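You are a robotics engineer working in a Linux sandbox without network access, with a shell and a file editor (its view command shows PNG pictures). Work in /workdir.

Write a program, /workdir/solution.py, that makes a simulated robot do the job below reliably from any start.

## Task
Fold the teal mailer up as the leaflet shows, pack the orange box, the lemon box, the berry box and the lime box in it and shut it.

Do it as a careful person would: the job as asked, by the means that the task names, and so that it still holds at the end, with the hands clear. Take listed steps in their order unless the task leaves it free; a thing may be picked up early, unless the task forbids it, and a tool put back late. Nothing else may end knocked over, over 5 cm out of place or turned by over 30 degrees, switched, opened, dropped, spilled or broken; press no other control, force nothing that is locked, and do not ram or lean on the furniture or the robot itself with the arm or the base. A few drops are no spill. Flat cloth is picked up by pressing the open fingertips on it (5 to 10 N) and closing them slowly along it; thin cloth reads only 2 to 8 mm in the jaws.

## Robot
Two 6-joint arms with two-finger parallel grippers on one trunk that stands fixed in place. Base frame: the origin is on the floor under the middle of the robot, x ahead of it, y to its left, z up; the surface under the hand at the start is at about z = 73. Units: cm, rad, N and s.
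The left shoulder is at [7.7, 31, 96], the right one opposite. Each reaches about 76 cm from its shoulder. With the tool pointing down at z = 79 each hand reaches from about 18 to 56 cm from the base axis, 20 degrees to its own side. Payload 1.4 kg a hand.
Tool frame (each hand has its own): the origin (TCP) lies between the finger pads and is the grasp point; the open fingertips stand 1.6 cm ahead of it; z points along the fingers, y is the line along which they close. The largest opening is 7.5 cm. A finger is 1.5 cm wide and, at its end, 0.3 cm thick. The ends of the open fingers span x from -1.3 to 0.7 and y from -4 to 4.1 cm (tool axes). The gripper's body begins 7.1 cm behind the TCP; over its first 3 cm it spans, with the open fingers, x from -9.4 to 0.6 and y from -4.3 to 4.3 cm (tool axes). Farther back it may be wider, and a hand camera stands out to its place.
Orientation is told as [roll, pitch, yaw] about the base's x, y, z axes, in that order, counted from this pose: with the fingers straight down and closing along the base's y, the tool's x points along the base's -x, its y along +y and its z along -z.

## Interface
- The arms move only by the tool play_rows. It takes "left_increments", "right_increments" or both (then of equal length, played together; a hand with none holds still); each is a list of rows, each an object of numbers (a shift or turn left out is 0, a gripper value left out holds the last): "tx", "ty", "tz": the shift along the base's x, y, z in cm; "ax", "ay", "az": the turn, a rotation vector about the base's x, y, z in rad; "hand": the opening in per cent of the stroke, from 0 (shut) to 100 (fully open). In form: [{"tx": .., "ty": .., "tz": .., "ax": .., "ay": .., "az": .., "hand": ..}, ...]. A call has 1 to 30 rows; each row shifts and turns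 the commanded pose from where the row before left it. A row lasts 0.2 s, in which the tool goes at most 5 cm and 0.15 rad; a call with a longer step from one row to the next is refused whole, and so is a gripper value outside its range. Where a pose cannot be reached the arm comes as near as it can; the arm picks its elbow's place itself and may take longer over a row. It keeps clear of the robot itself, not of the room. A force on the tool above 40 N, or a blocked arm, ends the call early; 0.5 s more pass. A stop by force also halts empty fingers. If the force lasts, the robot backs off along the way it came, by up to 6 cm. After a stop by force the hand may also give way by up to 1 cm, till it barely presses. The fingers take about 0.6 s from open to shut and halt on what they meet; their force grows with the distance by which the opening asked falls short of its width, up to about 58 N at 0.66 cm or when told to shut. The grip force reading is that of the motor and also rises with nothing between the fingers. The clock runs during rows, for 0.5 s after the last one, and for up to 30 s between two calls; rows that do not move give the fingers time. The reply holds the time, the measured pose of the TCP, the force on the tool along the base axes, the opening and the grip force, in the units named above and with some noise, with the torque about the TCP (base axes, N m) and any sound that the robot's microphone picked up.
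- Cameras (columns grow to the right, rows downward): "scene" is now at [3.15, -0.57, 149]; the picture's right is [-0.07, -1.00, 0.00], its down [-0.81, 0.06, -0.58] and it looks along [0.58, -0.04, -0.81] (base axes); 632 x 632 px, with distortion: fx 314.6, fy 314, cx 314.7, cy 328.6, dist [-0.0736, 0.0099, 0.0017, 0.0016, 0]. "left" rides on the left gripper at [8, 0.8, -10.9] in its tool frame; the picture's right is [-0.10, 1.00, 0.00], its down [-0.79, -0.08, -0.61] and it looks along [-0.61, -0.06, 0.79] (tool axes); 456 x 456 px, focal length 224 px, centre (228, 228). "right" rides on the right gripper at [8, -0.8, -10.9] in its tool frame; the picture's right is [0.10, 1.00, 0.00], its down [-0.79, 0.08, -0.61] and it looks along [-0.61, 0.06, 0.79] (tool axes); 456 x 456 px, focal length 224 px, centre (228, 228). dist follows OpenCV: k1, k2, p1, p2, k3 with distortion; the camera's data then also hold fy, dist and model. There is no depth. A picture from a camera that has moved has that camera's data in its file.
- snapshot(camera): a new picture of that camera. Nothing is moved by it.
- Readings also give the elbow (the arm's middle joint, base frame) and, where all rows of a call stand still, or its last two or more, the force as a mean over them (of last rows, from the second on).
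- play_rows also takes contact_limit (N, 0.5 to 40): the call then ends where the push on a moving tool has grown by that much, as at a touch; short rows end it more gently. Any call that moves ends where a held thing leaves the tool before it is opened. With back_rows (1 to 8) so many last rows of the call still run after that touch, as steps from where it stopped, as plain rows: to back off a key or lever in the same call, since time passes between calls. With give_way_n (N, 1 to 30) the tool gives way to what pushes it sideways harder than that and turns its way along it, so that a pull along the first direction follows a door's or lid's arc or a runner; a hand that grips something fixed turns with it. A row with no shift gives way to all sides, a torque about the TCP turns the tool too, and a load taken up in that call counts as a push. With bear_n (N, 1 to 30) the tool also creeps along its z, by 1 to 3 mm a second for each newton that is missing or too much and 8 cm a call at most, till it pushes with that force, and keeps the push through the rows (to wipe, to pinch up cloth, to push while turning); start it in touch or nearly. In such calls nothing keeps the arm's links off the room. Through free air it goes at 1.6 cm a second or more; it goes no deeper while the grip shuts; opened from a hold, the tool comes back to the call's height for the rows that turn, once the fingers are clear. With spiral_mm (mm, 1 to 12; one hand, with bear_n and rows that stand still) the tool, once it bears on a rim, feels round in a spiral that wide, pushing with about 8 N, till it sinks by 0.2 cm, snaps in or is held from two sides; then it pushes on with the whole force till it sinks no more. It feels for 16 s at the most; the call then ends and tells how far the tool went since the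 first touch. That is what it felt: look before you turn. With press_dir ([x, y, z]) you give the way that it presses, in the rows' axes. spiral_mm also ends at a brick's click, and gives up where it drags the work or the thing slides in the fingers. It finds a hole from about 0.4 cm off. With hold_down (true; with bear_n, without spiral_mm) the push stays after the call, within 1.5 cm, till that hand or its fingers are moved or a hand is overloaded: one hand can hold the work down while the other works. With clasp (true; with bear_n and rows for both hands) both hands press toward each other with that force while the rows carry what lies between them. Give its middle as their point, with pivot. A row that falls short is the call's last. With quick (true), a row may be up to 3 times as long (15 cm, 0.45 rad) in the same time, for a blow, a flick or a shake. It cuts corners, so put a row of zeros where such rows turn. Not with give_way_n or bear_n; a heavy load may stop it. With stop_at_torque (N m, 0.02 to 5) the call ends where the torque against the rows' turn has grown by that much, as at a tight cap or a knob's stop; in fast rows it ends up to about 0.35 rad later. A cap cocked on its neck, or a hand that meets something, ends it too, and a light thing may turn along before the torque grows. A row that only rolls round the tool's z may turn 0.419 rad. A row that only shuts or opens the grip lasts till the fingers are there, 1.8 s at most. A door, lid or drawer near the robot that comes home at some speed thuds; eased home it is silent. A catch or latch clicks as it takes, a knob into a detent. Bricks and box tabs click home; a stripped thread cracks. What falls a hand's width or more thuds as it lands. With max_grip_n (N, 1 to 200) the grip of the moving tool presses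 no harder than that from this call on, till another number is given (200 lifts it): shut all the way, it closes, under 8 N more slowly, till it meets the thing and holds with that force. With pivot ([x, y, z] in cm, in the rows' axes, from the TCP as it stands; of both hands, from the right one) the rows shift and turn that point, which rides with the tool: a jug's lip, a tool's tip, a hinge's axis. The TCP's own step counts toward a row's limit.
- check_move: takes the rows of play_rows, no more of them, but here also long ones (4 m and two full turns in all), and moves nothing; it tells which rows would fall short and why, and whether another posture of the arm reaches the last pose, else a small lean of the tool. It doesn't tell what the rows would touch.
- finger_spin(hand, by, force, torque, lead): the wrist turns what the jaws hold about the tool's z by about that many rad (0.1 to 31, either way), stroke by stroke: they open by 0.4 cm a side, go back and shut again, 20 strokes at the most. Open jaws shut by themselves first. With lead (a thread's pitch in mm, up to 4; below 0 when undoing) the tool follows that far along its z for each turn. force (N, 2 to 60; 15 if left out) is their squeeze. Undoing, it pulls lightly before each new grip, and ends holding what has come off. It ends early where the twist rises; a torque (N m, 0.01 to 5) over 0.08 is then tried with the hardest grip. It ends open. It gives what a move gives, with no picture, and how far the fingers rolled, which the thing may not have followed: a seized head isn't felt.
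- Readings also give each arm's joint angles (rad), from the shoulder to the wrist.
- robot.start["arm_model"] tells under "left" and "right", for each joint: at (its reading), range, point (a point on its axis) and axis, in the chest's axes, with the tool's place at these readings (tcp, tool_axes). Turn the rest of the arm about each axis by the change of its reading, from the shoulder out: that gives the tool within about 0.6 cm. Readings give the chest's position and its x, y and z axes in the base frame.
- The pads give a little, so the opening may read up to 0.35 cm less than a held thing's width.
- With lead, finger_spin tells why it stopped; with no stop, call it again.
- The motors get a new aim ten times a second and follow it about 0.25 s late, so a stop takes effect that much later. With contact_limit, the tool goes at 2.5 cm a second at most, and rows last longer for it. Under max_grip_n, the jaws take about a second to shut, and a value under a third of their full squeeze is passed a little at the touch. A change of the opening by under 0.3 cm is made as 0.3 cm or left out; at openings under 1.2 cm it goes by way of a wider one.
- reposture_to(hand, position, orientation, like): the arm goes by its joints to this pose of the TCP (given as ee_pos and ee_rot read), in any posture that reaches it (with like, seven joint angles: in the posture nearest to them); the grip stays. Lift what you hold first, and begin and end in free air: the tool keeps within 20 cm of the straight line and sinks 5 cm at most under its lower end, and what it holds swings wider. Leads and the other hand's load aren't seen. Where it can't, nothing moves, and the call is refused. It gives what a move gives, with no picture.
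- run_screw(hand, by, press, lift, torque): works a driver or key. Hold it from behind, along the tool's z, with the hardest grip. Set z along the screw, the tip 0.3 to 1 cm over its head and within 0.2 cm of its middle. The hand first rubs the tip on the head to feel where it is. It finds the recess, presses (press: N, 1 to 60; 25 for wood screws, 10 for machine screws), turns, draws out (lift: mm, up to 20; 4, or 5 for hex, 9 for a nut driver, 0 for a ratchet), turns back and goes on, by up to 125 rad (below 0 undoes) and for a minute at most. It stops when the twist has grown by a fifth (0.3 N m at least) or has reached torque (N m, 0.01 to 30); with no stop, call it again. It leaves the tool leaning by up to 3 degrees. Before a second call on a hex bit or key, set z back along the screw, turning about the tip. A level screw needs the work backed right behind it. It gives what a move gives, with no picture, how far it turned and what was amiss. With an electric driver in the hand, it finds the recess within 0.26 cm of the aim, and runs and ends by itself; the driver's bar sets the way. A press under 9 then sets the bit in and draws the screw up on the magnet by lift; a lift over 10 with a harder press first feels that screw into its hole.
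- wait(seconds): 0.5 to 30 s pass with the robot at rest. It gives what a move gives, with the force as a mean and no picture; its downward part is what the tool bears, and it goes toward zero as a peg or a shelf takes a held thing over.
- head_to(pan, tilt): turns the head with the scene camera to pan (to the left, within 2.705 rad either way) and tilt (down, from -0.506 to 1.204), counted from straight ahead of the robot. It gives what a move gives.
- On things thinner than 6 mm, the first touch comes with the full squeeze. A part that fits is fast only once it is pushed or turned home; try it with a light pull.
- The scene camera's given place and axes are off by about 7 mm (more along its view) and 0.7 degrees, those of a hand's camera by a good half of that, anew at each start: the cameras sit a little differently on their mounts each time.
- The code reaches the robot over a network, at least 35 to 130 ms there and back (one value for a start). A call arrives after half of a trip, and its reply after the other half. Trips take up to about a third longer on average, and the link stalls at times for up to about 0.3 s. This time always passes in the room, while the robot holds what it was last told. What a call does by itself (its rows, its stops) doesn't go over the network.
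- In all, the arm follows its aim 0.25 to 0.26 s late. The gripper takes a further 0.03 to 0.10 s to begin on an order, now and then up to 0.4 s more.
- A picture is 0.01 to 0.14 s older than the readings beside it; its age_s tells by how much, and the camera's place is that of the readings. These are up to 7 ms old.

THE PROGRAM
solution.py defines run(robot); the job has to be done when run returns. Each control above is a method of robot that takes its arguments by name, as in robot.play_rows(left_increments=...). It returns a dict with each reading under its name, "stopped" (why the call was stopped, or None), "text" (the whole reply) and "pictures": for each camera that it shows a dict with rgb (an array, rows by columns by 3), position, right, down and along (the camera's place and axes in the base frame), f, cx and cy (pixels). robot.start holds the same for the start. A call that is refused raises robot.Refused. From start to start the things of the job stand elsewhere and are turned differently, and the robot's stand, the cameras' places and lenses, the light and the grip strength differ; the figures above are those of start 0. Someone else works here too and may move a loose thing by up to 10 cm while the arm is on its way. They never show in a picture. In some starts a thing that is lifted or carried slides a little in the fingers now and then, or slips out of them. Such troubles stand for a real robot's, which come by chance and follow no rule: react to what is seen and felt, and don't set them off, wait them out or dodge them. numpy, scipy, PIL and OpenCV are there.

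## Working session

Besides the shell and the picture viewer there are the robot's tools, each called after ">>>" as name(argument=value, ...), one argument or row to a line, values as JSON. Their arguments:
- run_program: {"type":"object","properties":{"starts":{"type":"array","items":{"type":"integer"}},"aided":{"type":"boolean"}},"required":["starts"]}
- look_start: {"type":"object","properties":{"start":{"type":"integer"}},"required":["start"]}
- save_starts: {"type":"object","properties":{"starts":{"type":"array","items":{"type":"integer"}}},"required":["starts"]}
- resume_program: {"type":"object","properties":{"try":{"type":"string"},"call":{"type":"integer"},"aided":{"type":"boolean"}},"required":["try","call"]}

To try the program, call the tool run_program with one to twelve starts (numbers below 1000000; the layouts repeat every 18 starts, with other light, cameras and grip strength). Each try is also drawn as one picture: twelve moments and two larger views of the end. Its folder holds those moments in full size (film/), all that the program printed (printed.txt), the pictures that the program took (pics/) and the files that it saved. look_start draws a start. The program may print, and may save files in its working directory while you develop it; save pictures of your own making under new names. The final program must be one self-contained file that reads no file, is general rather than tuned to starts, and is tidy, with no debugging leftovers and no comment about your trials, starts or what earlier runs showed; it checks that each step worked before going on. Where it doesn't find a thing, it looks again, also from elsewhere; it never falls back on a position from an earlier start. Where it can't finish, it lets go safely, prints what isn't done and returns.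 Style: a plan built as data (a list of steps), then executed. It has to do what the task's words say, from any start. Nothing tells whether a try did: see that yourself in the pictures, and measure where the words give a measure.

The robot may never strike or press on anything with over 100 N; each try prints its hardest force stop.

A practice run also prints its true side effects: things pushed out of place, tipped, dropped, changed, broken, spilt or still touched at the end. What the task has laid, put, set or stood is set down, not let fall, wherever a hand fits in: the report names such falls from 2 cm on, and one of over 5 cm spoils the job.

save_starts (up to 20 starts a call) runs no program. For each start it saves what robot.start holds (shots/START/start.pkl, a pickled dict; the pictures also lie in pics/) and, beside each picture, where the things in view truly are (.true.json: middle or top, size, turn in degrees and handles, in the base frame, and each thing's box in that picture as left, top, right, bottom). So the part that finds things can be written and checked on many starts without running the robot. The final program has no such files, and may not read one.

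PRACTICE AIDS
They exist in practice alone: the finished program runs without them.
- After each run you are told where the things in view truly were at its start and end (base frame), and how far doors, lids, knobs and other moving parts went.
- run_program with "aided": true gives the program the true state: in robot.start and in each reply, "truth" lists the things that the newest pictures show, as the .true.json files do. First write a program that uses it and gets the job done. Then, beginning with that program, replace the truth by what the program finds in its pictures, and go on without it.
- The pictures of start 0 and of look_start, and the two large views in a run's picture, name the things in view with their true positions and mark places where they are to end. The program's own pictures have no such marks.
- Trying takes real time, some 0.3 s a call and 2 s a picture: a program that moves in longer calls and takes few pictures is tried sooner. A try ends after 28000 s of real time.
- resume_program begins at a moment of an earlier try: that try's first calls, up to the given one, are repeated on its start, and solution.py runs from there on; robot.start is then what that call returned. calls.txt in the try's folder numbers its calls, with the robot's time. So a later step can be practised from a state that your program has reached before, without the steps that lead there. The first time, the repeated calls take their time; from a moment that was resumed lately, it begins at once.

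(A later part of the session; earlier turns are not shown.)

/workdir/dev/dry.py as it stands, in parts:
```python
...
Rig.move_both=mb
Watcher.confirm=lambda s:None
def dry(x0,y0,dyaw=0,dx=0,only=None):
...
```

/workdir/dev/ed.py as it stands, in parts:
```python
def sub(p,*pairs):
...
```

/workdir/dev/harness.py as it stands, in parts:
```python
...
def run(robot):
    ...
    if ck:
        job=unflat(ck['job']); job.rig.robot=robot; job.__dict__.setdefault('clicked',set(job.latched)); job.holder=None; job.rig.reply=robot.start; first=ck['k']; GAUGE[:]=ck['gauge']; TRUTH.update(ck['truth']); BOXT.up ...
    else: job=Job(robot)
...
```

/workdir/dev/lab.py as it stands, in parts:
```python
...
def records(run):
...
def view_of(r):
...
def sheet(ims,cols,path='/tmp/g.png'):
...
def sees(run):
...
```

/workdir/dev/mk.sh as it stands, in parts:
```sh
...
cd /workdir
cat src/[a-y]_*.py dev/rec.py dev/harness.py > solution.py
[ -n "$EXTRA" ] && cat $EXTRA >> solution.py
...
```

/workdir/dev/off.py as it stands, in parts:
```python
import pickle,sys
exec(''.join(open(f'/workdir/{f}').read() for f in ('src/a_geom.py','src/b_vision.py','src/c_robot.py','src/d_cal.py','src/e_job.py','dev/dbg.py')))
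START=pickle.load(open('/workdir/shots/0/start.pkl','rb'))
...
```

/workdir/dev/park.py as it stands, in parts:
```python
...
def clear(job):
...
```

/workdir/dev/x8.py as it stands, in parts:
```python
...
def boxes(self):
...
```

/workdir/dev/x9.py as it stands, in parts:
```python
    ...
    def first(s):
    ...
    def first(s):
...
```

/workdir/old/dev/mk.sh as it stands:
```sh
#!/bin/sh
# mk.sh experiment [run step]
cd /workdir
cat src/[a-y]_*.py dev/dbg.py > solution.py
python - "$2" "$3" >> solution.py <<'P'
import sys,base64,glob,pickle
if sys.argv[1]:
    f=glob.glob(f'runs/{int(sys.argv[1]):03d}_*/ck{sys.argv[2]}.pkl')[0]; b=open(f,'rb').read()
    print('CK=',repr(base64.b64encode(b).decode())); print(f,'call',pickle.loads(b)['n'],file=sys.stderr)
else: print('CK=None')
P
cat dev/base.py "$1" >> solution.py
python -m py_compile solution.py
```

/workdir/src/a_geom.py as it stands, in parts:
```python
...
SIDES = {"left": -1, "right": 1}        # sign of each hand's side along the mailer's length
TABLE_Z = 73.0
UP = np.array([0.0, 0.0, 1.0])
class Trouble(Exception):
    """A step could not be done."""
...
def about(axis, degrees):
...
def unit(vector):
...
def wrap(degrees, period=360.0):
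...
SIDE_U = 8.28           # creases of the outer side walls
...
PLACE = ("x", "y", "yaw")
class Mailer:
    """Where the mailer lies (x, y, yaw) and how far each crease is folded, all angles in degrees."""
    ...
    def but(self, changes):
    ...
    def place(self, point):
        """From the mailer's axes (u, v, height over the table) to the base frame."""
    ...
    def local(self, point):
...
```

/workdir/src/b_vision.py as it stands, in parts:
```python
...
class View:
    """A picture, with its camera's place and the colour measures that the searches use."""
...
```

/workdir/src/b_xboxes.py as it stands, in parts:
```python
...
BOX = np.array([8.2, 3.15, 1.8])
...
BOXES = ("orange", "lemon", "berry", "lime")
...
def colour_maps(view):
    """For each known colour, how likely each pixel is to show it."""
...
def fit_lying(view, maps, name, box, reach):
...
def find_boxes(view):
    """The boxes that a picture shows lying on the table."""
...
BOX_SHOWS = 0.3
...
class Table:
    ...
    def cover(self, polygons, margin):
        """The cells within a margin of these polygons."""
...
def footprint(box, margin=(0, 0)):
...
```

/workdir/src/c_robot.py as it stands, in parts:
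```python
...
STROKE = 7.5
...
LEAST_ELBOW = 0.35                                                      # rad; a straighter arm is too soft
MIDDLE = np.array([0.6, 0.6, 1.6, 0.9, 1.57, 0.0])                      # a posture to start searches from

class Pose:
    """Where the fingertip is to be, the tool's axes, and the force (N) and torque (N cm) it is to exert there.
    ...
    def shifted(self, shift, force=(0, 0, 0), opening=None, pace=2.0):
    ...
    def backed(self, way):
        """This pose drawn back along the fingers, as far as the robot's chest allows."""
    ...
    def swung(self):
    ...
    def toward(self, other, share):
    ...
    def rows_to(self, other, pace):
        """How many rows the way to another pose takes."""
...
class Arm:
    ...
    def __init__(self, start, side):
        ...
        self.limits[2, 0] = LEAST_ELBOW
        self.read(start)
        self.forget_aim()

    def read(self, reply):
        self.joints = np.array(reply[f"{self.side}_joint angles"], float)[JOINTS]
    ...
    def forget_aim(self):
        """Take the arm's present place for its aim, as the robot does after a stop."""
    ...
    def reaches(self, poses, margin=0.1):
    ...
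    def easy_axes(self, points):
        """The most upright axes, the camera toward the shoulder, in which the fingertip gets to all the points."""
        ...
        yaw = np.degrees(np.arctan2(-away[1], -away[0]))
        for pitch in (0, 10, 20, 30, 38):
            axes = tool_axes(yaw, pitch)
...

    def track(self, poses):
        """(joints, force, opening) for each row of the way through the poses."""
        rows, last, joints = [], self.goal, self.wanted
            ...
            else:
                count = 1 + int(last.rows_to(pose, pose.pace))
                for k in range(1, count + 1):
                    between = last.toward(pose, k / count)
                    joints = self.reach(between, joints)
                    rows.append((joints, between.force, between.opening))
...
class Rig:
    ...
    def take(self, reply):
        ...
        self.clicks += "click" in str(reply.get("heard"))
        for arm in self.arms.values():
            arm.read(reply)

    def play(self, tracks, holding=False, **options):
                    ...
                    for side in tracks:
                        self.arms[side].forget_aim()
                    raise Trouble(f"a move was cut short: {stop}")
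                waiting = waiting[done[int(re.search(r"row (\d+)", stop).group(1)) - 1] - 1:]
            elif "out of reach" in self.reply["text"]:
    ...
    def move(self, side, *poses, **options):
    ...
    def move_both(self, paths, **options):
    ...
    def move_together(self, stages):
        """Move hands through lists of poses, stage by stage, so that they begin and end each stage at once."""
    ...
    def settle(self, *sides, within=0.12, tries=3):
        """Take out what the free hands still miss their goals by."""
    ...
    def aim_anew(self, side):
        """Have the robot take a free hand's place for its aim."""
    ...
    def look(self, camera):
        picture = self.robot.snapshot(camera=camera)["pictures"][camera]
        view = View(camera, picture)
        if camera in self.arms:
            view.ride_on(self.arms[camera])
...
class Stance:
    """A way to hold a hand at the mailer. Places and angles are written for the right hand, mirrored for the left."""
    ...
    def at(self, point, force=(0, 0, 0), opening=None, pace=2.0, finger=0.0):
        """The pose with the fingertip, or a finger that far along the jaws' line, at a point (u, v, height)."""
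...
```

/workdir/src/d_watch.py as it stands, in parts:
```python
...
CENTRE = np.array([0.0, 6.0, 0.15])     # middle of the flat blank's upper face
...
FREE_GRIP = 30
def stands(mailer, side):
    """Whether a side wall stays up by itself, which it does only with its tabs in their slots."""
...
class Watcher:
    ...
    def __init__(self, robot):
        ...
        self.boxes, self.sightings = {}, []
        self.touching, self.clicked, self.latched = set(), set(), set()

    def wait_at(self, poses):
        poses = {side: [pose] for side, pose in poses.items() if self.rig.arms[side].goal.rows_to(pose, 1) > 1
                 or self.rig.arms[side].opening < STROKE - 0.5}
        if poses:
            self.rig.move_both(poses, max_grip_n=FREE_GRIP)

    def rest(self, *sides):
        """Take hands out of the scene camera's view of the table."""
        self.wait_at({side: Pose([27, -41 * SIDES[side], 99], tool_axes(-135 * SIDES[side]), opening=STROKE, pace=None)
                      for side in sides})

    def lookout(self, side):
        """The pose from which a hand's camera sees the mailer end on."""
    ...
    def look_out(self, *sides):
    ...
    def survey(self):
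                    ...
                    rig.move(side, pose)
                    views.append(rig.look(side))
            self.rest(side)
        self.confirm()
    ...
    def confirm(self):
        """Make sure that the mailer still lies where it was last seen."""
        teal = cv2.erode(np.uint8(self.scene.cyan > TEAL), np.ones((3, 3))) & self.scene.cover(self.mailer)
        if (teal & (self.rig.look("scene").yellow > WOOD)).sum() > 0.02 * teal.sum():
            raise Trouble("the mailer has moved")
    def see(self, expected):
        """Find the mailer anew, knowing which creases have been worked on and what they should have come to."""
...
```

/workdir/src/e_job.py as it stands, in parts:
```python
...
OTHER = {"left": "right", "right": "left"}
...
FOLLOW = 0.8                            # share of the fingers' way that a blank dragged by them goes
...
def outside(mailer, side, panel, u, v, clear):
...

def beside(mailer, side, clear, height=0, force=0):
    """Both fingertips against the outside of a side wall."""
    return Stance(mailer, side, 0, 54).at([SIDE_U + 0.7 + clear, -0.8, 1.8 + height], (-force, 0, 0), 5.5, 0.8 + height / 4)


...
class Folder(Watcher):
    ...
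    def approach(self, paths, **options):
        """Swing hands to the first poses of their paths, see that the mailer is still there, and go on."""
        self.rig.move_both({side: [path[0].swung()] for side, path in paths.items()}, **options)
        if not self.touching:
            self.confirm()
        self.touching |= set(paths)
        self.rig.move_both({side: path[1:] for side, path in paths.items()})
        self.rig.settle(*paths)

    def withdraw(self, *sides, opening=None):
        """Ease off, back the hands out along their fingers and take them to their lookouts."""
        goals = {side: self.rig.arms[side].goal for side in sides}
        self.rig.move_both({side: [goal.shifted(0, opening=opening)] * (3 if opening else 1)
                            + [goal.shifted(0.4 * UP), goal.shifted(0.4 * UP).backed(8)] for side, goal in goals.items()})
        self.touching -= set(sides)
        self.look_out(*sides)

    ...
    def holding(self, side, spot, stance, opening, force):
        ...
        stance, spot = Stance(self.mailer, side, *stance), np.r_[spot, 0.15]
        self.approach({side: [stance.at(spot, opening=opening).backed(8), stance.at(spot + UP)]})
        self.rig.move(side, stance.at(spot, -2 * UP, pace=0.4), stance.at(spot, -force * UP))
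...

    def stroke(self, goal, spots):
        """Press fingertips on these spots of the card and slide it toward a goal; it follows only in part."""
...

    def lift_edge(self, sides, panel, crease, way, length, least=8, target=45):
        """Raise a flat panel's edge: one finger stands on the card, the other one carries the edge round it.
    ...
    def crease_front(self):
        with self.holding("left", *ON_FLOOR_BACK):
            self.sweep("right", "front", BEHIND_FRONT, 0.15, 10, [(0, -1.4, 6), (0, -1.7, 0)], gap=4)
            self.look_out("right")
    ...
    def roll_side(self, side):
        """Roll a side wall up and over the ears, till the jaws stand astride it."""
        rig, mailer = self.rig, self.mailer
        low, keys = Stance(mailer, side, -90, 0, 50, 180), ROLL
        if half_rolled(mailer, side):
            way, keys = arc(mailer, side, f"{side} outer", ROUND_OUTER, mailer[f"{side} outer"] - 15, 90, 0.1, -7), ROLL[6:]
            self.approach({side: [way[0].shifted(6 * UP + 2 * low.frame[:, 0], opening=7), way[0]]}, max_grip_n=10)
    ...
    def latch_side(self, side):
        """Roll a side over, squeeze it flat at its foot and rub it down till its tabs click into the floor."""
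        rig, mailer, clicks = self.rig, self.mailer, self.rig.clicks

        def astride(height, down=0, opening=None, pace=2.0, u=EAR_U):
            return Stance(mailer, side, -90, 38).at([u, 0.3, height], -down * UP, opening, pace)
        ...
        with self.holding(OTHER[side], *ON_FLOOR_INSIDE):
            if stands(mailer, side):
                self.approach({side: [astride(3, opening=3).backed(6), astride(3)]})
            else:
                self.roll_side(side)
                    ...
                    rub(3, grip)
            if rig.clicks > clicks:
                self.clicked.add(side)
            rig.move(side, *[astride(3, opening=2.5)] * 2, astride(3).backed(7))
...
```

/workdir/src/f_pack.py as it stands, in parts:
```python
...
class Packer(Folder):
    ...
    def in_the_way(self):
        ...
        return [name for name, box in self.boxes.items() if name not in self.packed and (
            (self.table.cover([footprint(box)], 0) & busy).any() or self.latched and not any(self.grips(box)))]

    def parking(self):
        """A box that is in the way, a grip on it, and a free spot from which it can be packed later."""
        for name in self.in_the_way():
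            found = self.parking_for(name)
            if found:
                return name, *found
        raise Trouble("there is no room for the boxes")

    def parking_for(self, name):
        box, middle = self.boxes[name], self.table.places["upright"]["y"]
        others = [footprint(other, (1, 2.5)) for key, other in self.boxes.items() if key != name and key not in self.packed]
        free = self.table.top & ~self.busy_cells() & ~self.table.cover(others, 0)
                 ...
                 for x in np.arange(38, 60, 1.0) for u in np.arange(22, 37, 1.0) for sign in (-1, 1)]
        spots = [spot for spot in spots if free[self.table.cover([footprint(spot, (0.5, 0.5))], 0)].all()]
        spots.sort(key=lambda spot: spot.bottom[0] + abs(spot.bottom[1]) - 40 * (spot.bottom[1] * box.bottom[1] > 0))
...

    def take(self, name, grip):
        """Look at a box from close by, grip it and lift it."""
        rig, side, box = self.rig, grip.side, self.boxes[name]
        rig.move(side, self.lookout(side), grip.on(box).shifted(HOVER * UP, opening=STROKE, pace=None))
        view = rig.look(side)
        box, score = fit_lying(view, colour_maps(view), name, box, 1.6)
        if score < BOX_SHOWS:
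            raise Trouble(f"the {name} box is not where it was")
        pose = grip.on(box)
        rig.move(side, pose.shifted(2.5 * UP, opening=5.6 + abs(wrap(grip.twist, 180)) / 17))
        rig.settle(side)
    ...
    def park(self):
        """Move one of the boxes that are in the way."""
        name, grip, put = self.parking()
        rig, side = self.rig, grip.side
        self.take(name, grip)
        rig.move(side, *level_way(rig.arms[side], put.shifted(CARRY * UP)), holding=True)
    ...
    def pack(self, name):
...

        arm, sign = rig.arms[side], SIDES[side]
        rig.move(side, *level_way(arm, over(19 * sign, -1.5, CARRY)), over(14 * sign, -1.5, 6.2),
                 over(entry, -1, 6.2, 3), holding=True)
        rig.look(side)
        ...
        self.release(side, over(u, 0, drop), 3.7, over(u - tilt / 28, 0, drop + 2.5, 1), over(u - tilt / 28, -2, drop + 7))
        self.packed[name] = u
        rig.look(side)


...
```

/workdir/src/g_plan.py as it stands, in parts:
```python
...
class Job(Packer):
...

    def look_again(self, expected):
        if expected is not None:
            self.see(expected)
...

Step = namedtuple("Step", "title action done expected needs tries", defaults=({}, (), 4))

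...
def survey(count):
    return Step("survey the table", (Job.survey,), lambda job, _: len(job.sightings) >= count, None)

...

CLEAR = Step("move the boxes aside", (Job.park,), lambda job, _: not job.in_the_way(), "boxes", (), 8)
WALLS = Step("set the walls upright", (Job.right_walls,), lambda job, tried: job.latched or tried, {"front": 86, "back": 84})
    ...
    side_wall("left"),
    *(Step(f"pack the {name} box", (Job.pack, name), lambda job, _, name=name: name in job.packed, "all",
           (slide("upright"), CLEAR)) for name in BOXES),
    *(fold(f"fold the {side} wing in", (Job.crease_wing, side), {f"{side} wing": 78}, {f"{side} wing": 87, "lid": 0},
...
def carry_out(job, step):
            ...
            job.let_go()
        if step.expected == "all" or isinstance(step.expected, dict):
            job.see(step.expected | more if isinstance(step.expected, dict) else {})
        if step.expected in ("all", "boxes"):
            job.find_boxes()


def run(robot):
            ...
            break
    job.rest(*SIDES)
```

View /tmp/g.png

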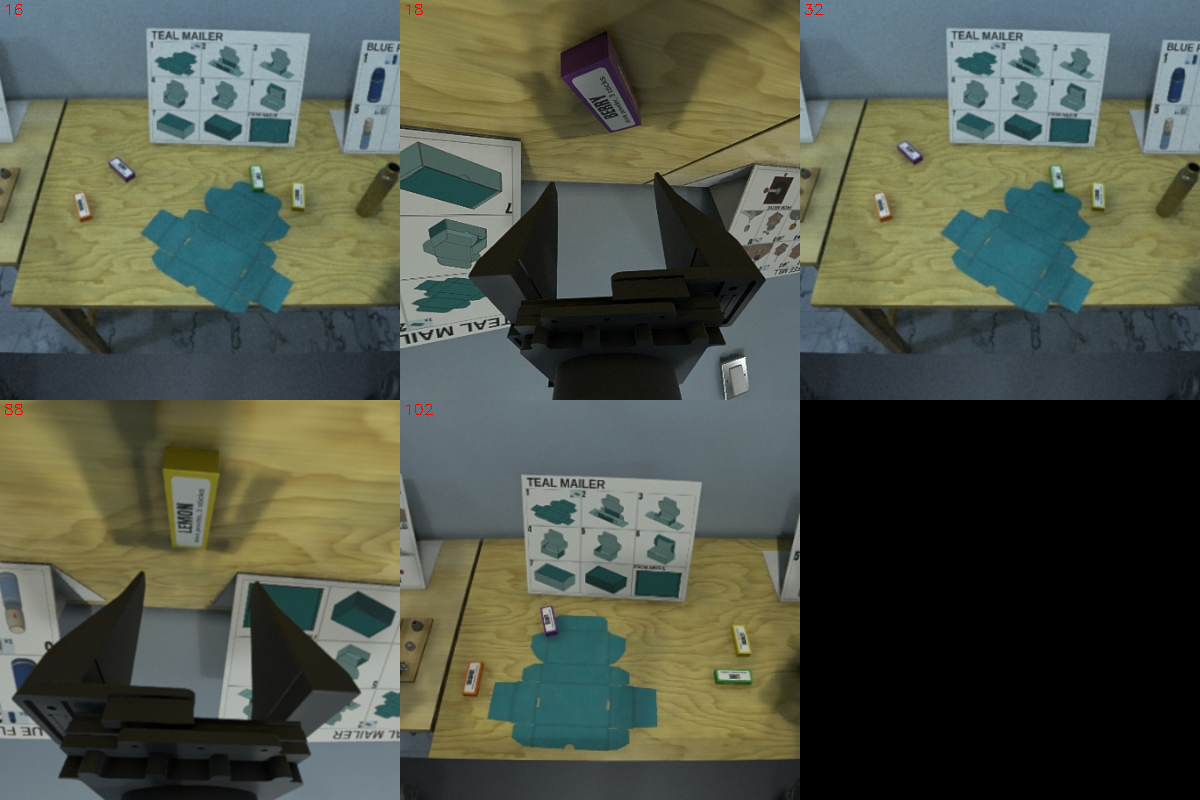

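```bash
cd /workdir; cat > /tmp/a.py <<'E'
exec(open('/workdir/dev/lab.py').read())
ims=[]
for run in ('097_start6','092_start0'):
  S=list(sees(run)) if run[:3]=='097' else []
  for r in records(run):
    if r['tag'].startswith('pack') and r['camera']=='scene':
        v=view_of(r); t=r['truth']; m=Mailer({k:t[k] for k in PLACE})
        B=find_boxes(v); maps=colour_maps(v)
        print(r['n'],r['tag'],{k:(m.local(b.bottom)[:2].round(1).tolist(),round(fit_lying(v,maps,k,b,.3)[1],2)) for k,b in B.items() if abs(m.local(b.bottom)[0])<9},'truth',{k:m.local(b[:3]).round(1).tolist() for k,b in r['boxes'].items() if abs(m.local(b[:3])[0])<9})
        ims.append(cv2.resize(v.rgb[250:370,255:375],(300,300),interpolation=cv2.INTER_CUBIC))
sheet(ims[:12],4)
E
python3 /tmp/a.py
```

```text
553 pack orange {} truth {'orange': [-5.1, 0.3, 1.1]}
557 pack orange {} truth {'orange': [-5.1, 0.3, 1.1]}
579 pack lemon {} truth {'orange': [-5.1, 0.3, 1.1], 'lemon': [5.6, 0.2, 1.1]}
583 pack lemon {} truth {'orange': [-5.1, 0.3, 1.1], 'lemon': [5.6, 0.2, 1.1]}
621 pack berry {'berry': ([-2.1, -0.3], np.float32(0.6))} truth {'orange': [-5.3, 0.3, 1.1], 'lemon': [5.5, 0.1, 1.1], 'berry': [-2.0, 0.5, 1.1]}
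625 pack berry {'berry': ([-2.1, -0.3], np.float32(0.62))} truth {'orange': [-5.3, 0.3, 1.1], 'lemon': [5.5, 0.1, 1.1], 'berry': [-2.0, 0.5, 1.1]}
649 pack lime {'berry': ([-2.2, -0.3], np.float32(0.66)), 'lime': ([1.6, 0.3], np.float32(0.64))} truth {'orange': [-5.3, 0.3, 1.1], 'lemon': [5.5, 0.1, 1.1], 'berry': [-2.0, 0.5, 1.1], 'lime': [1.6, 0.6, 1.1]}
653 pack lime {'berry': ([-2.2, -0.3], np.float32(0.66)), 'lime': ([1.6, 0.3], np.float32(0.62))} truth {'orange': [-5.3, 0.3, 1.1], 'lemon': [5.5, 0.1, 1.1], 'berry': [-2.0, 0.5, 1.1], 'lime': [1.6, 0.6, 1.1]}
556 pack orange {} truth {'orange': [-5.2, 0.7, 1.1]}
560 pack orange {} truth {'orange': [-5.2, 0.7, 1.1]}
587 pack lemon {} truth {'orange': [-5.2, 0.7, 1.1], 'lemon': [5.1, 0.5, 1.1]}
591 pack lemon {} truth {'orange': [-5.2, 0.7, 1.1], 'lemon': [5.1, 0.5, 1.1]}
628 pack berry {'berry': ([-2.5, 0.8], np.float32(0.54))} truth {'orange': [-5.6, 0.7, 1.1], 'lemon': [5.1, 0.5, 1.1], 'berry': [-2.3, 0.5, 1.1]}
632 pack berry {'berry': ([-2.5, 0.8], np.float32(0.55))} truth {'orange': [-5.6, 0.7, 1.1], 'lemon': [5.1, 0.5, 1.1], 'berry': [-2.3, 0.5, 1.1]}
656 pack lime {'berry': ([-2.5, 0.7], np.float32(0.52)), 'lime': ([5.6, 1.2], np.float32(0.48))} truth {'orange': [-5.6, 0.7, 1.1], 'lemon': [5.8, 0.6, 1.1], 'berry': [-2.3, 0.5, 1.1], 'lime': [1.6, -0.1, 1.1]}
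660 pack lime {'berry': ([-2.5, 0.8], np.float32(0.53)), 'lime': ([5.6, 1.3], np.float32(0.49))} truth {'orange': [-5.6, 0.7, 1.1], 'lemon': [5.8, 0.6, 1.1], 'berry': [-2.3, 0.5, 1.1], 'lime': [1.6, -0.1, 1.1]}
```

View /tmp/g.png

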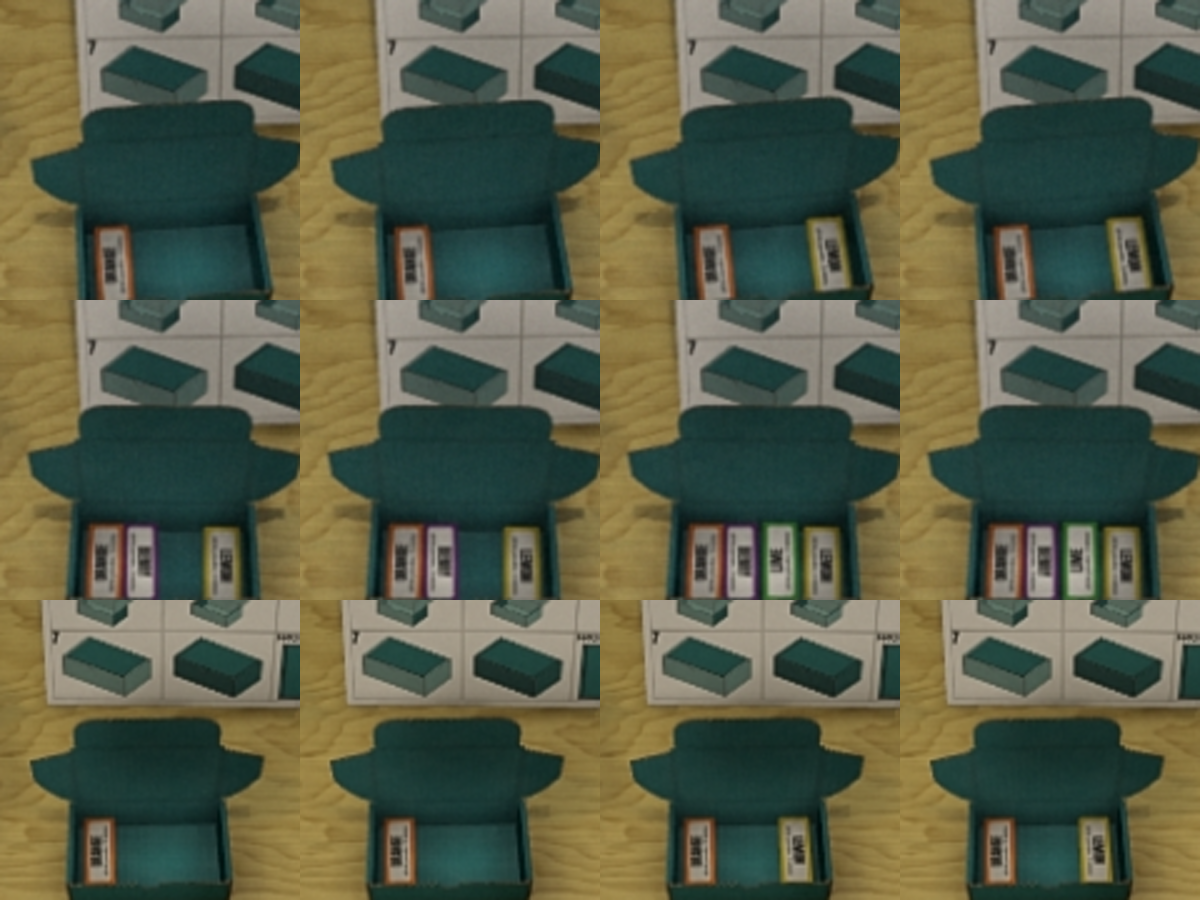

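```bash
cd /workdir; cat > /tmp/e.py <<'E'
exec(open('/workdir/dev/ed.py').read())
sub('src/c_robot.py',
("""        self.read(start)
        self.forget_aim()
""","""        self.read(start)
        self.forget_aim()
        self.aim_known = True
"""),
("""                count = 1 + int(last.rows_to(pose, pose.pace))
                for k in range(1, count + 1):
                    between = last.toward(pose, k / count)
""","""                for share in self.shares(last, pose):
                    between = last.toward(pose, share)
"""),
("""    def track(self, poses):
""","""    def shares(self, first, last):
        \"\"\"How far each row goes along a straight way; rows are short where the fingers come down on the table.\"\"\"
        count = 1 + int(first.rows_to(last, last.pace))
        high, low = (pose.tip[2] - TABLE_Z - abs(pose.axes[2, 1]) * self.opening / 2 for pose in (first, last))
        if low > LANDING or high - low < 0.45 * count:
            return np.arange(1, count + 1) / count
        split = max(high - LANDING, 0) / (high - low)
        return np.r_[np.linspace(0, split, 1 + int(np.ceil(split * count)))[1:],
                     np.linspace(split, 1, 2 + int((1 - split) * (high - low) / 0.4))[1:]]

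    def track(self, poses):
"""),
("""MIDDLE = np""","""LANDING = 1.0                                                           # height from which fingers sink slowly
MIDDLE = np"""),
("for pitch in (0, 10, 20, 30, 38):","for pitch in (0, 10, 20, 30, 38, 45, 52):"),
("""        for arm in self.arms.values():
            arm.aim = arm.told
""","""        for arm in self.arms.values():
            arm.aim, arm.aim_known = arm.told, False
"""),
("""        self.arms[side].forget_aim()
        self.take(self.robot.reposture_to""","""        self.arms[side].forget_aim()
        self.arms[side].aim_known = True
        self.take(self.robot.reposture_to"""),
("""        picture = self.robot.snapshot(camera=camera)["pictures"][camera]
        view = View(camera, picture)
""","""        reply = self.robot.snapshot(camera=camera)
        self.clicks += "click" in str(reply.get("heard"))
        view = View(camera, reply["pictures"][camera])
"""),
)
sub('src/d_watch.py',
("""    def wait_at(self, poses):
        poses = {side: [pose] for side, pose in poses.items() if self.rig.arms[side].goal.rows_to(pose, 1) > 1
                 or self.rig.arms[side].opening < STROKE - 0.5}
        if poses:
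            self.rig.move_both(poses, max_grip_n=FREE_GRIP)
""","""    def wait_at(self, poses):
        arms = self.rig.arms
        paths = {side: [pose] for side, pose in poses.items()
                 if arms[side].goal.rows_to(pose, 1) > 1 or arms[side].opening < STROKE - 0.5}
        if paths:
            self.rig.move_both(paths, max_grip_n=FREE_GRIP)
        for side in poses:
            if not arms[side].aim_known:
                self.rig.aim_anew(side)
"""),
("> 0.02 * teal.sum()","> 0.05 * teal.sum()"),
)
sub('src/e_job.py',
("""        \"\"\"Swing hands to the first poses of their paths, see that the mailer is still there, and go on.\"\"\"
        self.rig.move_both({side: [path[0].swung()] for side, path in paths.items()}, **options)
        if not self.touching:
            self.confirm()
        self.touching |= set(paths)
        self.rig.move_both({side: path[1:] for side, path in paths.items()})
        self.rig.settle(*paths)
""","""        \"\"\"Swing hands to the first poses of their paths, go on to the last, and see that the mailer is still there.\"\"\"
        held = bool(self.touching)
        self.rig.move_both({side: [path[0].swung()] for side, path in paths.items()}, **options)
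        self.touching |= set(paths)
        self.rig.move_both({side: path[1:] for side, path in paths.items()})
        self.rig.settle(*paths)
        if not held:
            self.confirm()
"""),
("""        self.rig.move_both({side: [goal.shifted(0, opening=opening)] * (3 if opening else 1)
                            + [goal.shifted(0.4 * UP), goal.shifted(0.4 * UP).backed(8)] for side, goal in goals.items()})
""","""        self.rig.move_both({side: [goal.shifted(0, opening=opening)] * (3 if opening else 1)
                            + [goal.shifted(0.4 * UP), goal.shifted(0.4 * UP).backed(3), goal.shifted(2.5 * UP).backed(8)]
                            for side, goal in goals.items()})
"""),
("[stance.at(spot, opening=opening).backed(8), stance.at(spot + UP)]","[stance.at(spot + 3 * UP, opening=opening).backed(8), stance.at(spot + UP)]"),
("""def beside(mailer, side, clear, height=0, force=0):
    \"\"\"Both fingertips against the outside of a side wall.\"\"\"
    return Stance(mailer, side, 0, 54).at([SIDE_U + 0.7 + clear, -0.8, 1.8 + height], (-force, 0, 0), 5.5, 0.8 + height / 4)
""","""def on_front_wall(mailer, side, opening=0):
    point, _ = outside(mailer, side, "front", 5, -8.4, 0)
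    return Stance(mailer, side, 0, 45, 90 - mailer["front"], 90).at(point, opening=opening)
"""),
)
s=open('/workdir/src/e_job.py').read()
a=s.index("    def stroke(self, goal, spots):"); b=s.index("    def lift_edge(")
s=s[:a]+'''    def stroke(self, ways, force=8):
        """Press shut fingertips on something flat and draw it along; ways holds points and axes for each hand."""
        ways = {side: [Pose(point - (0.55 * axes[:, 0] if axes[2, 0] < -0.1 else 0), axes, opening=0) for point in points]
                for side, (points, axes) in ways.items()}
        self.approach({side: [way[0].shifted(7 * UP, opening=0), way[0].shifted(UP)] for side, way in ways.items()})
        self.rig.move_together({side: (
            [way[0].shifted(0, -2 * UP, pace=0.4), way[0].shifted(0, -force * UP)],
            [b.shifted(0, force * (0.44 * unit(b.tip - a.tip) - UP), pace=1.0) for a, b in zip(way, way[1:])],
            [way[-1].shifted(0, -force * UP), way[-1], way[-1].shifted(7 * UP)]) for side, way in ways.items()})
        self.touching.clear()

    def tow(self, place):
        """Take the mailer by its front wall and draw it to a place."""
        mailer, arms = self.mailer, self.rig.arms
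        goal = mailer.but({key: place[key] for key in PLACE})
        side = max(SIDES, key=lambda side: (arms[side].reaches([on_front_wall(mailer, side)]),
                                            SIDES[side] * wrap(mailer["yaw"] - goal["yaw"])))
        self.pinch(side, on_front_wall(mailer, side, 3.2), 20)
        self.rig.move(side, on_front_wall(goal, side).shifted(0, pace=0.7))
        self.rig.settle(side)
        self.withdraw(side, opening=3)
        return goal

    def nudge(self, place):
        """Slide the blank one stroke toward a place; it follows the fingers only in part."""
        mailer, goal, ways = self.mailer, next_stop(self.mailer, place), {}
        centre = mailer.place(CENTRE)
        swing, shift = wrap(goal["yaw"] - mailer["yaw"]), goal.place(CENTRE) - centre
        if mailer["back"] > 10:
            spots = {side: np.array([16.8 * sign, 0, 0.15]) for side, sign in SIDES.items()}
        elif np.linalg.norm(shift) > 4:
            side = "left" if (centre + shift / 2)[1] > 0 else "right"
            near = mailer.local([34, -6 * SIDES[side], TABLE_Z] - shift) - CENTRE
            spots = {side: CENTRE + near * [1, 1, 0] * min(1, 5 / np.linalg.norm(near))}
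        else:
            across = about(UP, -90 - mailer["yaw"] - swing / FOLLOW / 2)[:, 0]
            spots = {side: CENTRE + min(11, on_card(sign * across) - 1.5) * sign * across for side, sign in SIDES.items()}
        for side, spot in spots.items():
            way = [centre + t * shift + about(UP, t * swing) @ (mailer.place(spot) - centre) for t in np.linspace(0, 1 / FOLLOW, 7)]
            ways[side] = way, self.rig.arms[side].easy_axes(way) if mailer["back"] < 10 else Stance(mailer, side, 0, 38).axes
        self.stroke(ways)
        return goal

    def slide(self, name):
        """Take the mailer nearer to one of its working places; gives where it should have come to."""
        goal = (self.tow if self.mailer["front"] > 65 else self.nudge)(self.table.places[name])
        return {key: goal[key] for key in PLACE}

'''+s[b:]
open('/workdir/src/e_job.py','w').write(s)
sub('src/e_job.py',
("[(0, -1.4, 6), (0, -1.7, 0)], gap=4)","[(0, -1.4, 6), (0, -1.7, 0.1)], gap=4)"),
("""        rig, mailer, clicks = self.rig, self.mailer, self.rig.clicks
""","""        rig, mailer, clicks = self.rig, self.mailer, self.rig.clicks
        rubbed = side in self.rubbed
"""),
("""            if stands(mailer, side):
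                self.approach(""","""            if stands(mailer, side):
                self.rubbed.add(side)
                self.approach("""),
("            if rig.clicks > clicks:\n","            if rig.clicks > clicks or rubbed:\n"),
)
sub('src/d_watch.py',("self.touching, self.clicked, self.latched = set(), set(), set()","self.touching, self.rubbed, self.clicked, self.latched = set(), set(), set(), set()"))
sub('src/f_pack.py',
("""            (self.table.cover([footprint(box)], 0) & busy).any() or self.latched and not any(self.grips(box)))]
""","""            (self.table.cover([footprint(box, (-0.6, -0.6))], 0) & busy).any()
            or len(self.latched) == 2 and not any(self.grips(box)))]
"""),
("""    def parking(self):
        \"\"\"A box that is in the way, a grip on it, and a free spot from which it can be packed later.\"\"\"
        for name in self.in_the_way():
            found = self.parking_for(name)
            if found:
                return name, *found
        raise Trouble("there is no room for the boxes")

    def parking_for(self, name):
""","""    def parking_for(self, name):
        \"\"\"A grip on a box and the pose that sets it on a free spot from which it can be packed later, or None.\"\"\"
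"""),
("footprint(spot, (0.5, 0.5))","footprint(spot, (0.7, 0.7))"),
("""    def take(self, name, grip):
        \"\"\"Look at a box from close by, grip it and lift it.\"\"\"
        rig, side, box = self.rig, grip.side, self.boxes[name]
        rig.move(side, self.lookout(side), grip.on(box).shifted(HOVER * UP, opening=STROKE, pace=None))
        view = rig.look(side)
        box, score = fit_lying(view, colour_maps(view), name, box, 1.6)
        if score < BOX_SHOWS:
            raise Trouble(f"the {name} box is not where it was")
        pose = grip.on(box)
""","""    def look_close(self, name, side, pose):
        \"\"\"Find a box with a hand's camera, from above a pose at the box.\"\"\"
        self.rig.move(side, self.lookout(side), pose.shifted(HOVER * UP, opening=STROKE, pace=None))
        view = self.rig.look(side)
        box, score = fit_lying(view, colour_maps(view), name, self.boxes[name], 1.6)
        if score < BOX_SHOWS:
            raise Trouble(f"the {name} box is not where it was")
        return box

    def draw_near(self, name):
        \"\"\"Draw a box that no hand can grip toward the robot with a fingertip.\"\"\"
        top = self.boxes[name].bottom + BOX[2] * UP
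        side = "left" if top[1] > 0 else "right"
        way = np.outer(np.linspace(0, 9, 4), unit([42, -29 * SIDES[side], top[2]] - top))
        axes = self.rig.arms[side].easy_axes(top + way)
        top = self.look_close(name, side, Pose(top, axes)).bottom + BOX[2] * UP
        self.stroke({side: (top + way, axes)}, 5)

    def take(self, name, grip):
        \"\"\"Look at a box from close by, grip it and lift it.\"\"\"
        rig, side = self.rig, grip.side
        pose = grip.on(self.look_close(name, side, grip.on(self.boxes[name])))
"""),
("""        name, grip, put = self.parking()
        rig, side = self.rig, grip.side
""","""        names = self.in_the_way()
        for name in names:
            found = self.parking_for(name)
            if found:
                return self.move_box(name, *found)
        return self.draw_near(names[0])

    def move_box(self, name, grip, put):
        rig, side = self.rig, grip.side
"""),
("""        rig, mailer = self.rig, self.mailer
        side, pitch, _ = grip""","""        rig, mailer = self.rig, self.mailer
        if name not in self.boxes:
            raise Trouble(f"the {name} box does not show")
        side, pitch, _ = grip"""),
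("""        arm, sign = rig.arms[side], SIDES[side]
""","""        arm, sign = rig.arms[side], SIDES[side]
        self.look_out(OTHER[side])
"""),
("""        rig.look(side)
        rig.move(side, over(entry, 0, 5.5)""","""        rig.look(side), rig.look(OTHER[side])
        rig.move(side, over(entry, 0, 5.5)"""),
("""        self.packed[name] = u
        rig.look(side)
""","""        self.packed[name] = u
"""),
)
s=open('/workdir/src/g_plan.py').read()
a=s.index("\n    def look_again"); b=s.index("\n\nStep = ")
s=s[:a]+s[b:]
open('/workdir/src/g_plan.py','w').write(s)
sub('src/g_plan.py',
('''Step = namedtuple("Step", "title action done expected needs tries", defaults=({}, (), 4))''',
'''# action: a method of Job and its arguments; done: a test of the job and the number of tries made;
# expected: the crease angles that the action should leave, None if it leaves the mailer alone;
# needs: steps that must be done before each try; then: what to look at after each try, besides the mailer.
Step = namedtuple("Step", "title action done expected needs tries then", defaults=(None, (), 4, ()))'''),
("len(job.sightings) >= count, None)","len(job.sightings) >= count)"),
('"boxes", (), 8)','None, (), 12, (Job.find_boxes,))'),
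('''name in job.packed, "all",
           (slide("upright"), CLEAR)) for name in BOXES),''','''name in job.packed, {},
           (slide("upright"), CLEAR), 6, (Job.find_boxes,)) for name in BOXES),'''),
('''        if step.expected == "all" or isinstance(step.expected, dict):
            job.see(step.expected | more if isinstance(step.expected, dict) else {})
        if step.expected in ("all", "boxes"):
            job.find_boxes()
''','''        if step.expected is not None:
            job.see(step.expected | more)
        for look in step.then:
            look(job)
'''),
('''    job.rest(*SIDES)
''','''    with suppress(Trouble, robot.Refused):
        job.rest(*SIDES)
'''),
)
sub('dev/harness.py',("job.holder=None;","job.holder=None; job.__dict__.setdefault('rubbed',set()); [a.__dict__.setdefault('aim_known',True) for a in job.rig.arms.values()];"))
E
python3 /tmp/e.py && grep -n "Watcher.confirm\|Rig.look" dev/dry.py | head -3; sed -i 's/^Watcher.confirm=lambda s:None/Watcher.confirm=lambda s:None; Rig.aim_anew=lambda s,h:None/' dev/dry.py; time python3 dev/dry.py "35.5,0 41,-3,8,3 41,-3,-8,-3" slide pack crease_front crease_ears latch_side crease_wing 2>&1 | cut -c1-220
```

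```text
32:Rig.play=play; Rig.wait=lambda s,t:None; Rig.settle=lambda s,*a,**k:None; Rig.look=lambda s,c:None
37:Watcher.confirm=lambda s:None
x0,y0 35.5 0.0 0 0
   crease_wing left {'r.body': -0.0}
   crease_wing right {'l.body': -0.0}
x0,y0 41.0 -3.0 8.0 3.0
   crease_ears right {'r.j3': 1.7, 'r.j2': 1.7}
   crease_ears left {'l.j5': 1.7}
   crease_wing right {'r.j3': 1.7}
x0,y0 41.0 -3.0 -8.0 -3.0
   crease_front {'r.body': -4.5, 'r~right wing': 0.7}
   crease_ears right {'r.body': -0.9, 'r.j5': 5.0}
   latch_side right {'r.body': -0.0}
   latch_side right {'r.body': -0.0}
   latch_side left {'l.body': -0.0}
   latch_side left {'l.body': -0.0}
   pack lemon {'r.body': -0.6}
   pack lime {'r.body': -1.2}
   crease_wing left {'r.body': -1.6, 'l.j3': 3.2}
   crease_wing right {'l.body': -0.0}
real	0m31.146s
user	0m31.286s
sys	0m0.064s
```

```bash
cd /workdir; sh dev/mk.sh 0 None
```

```text
(no output)
```

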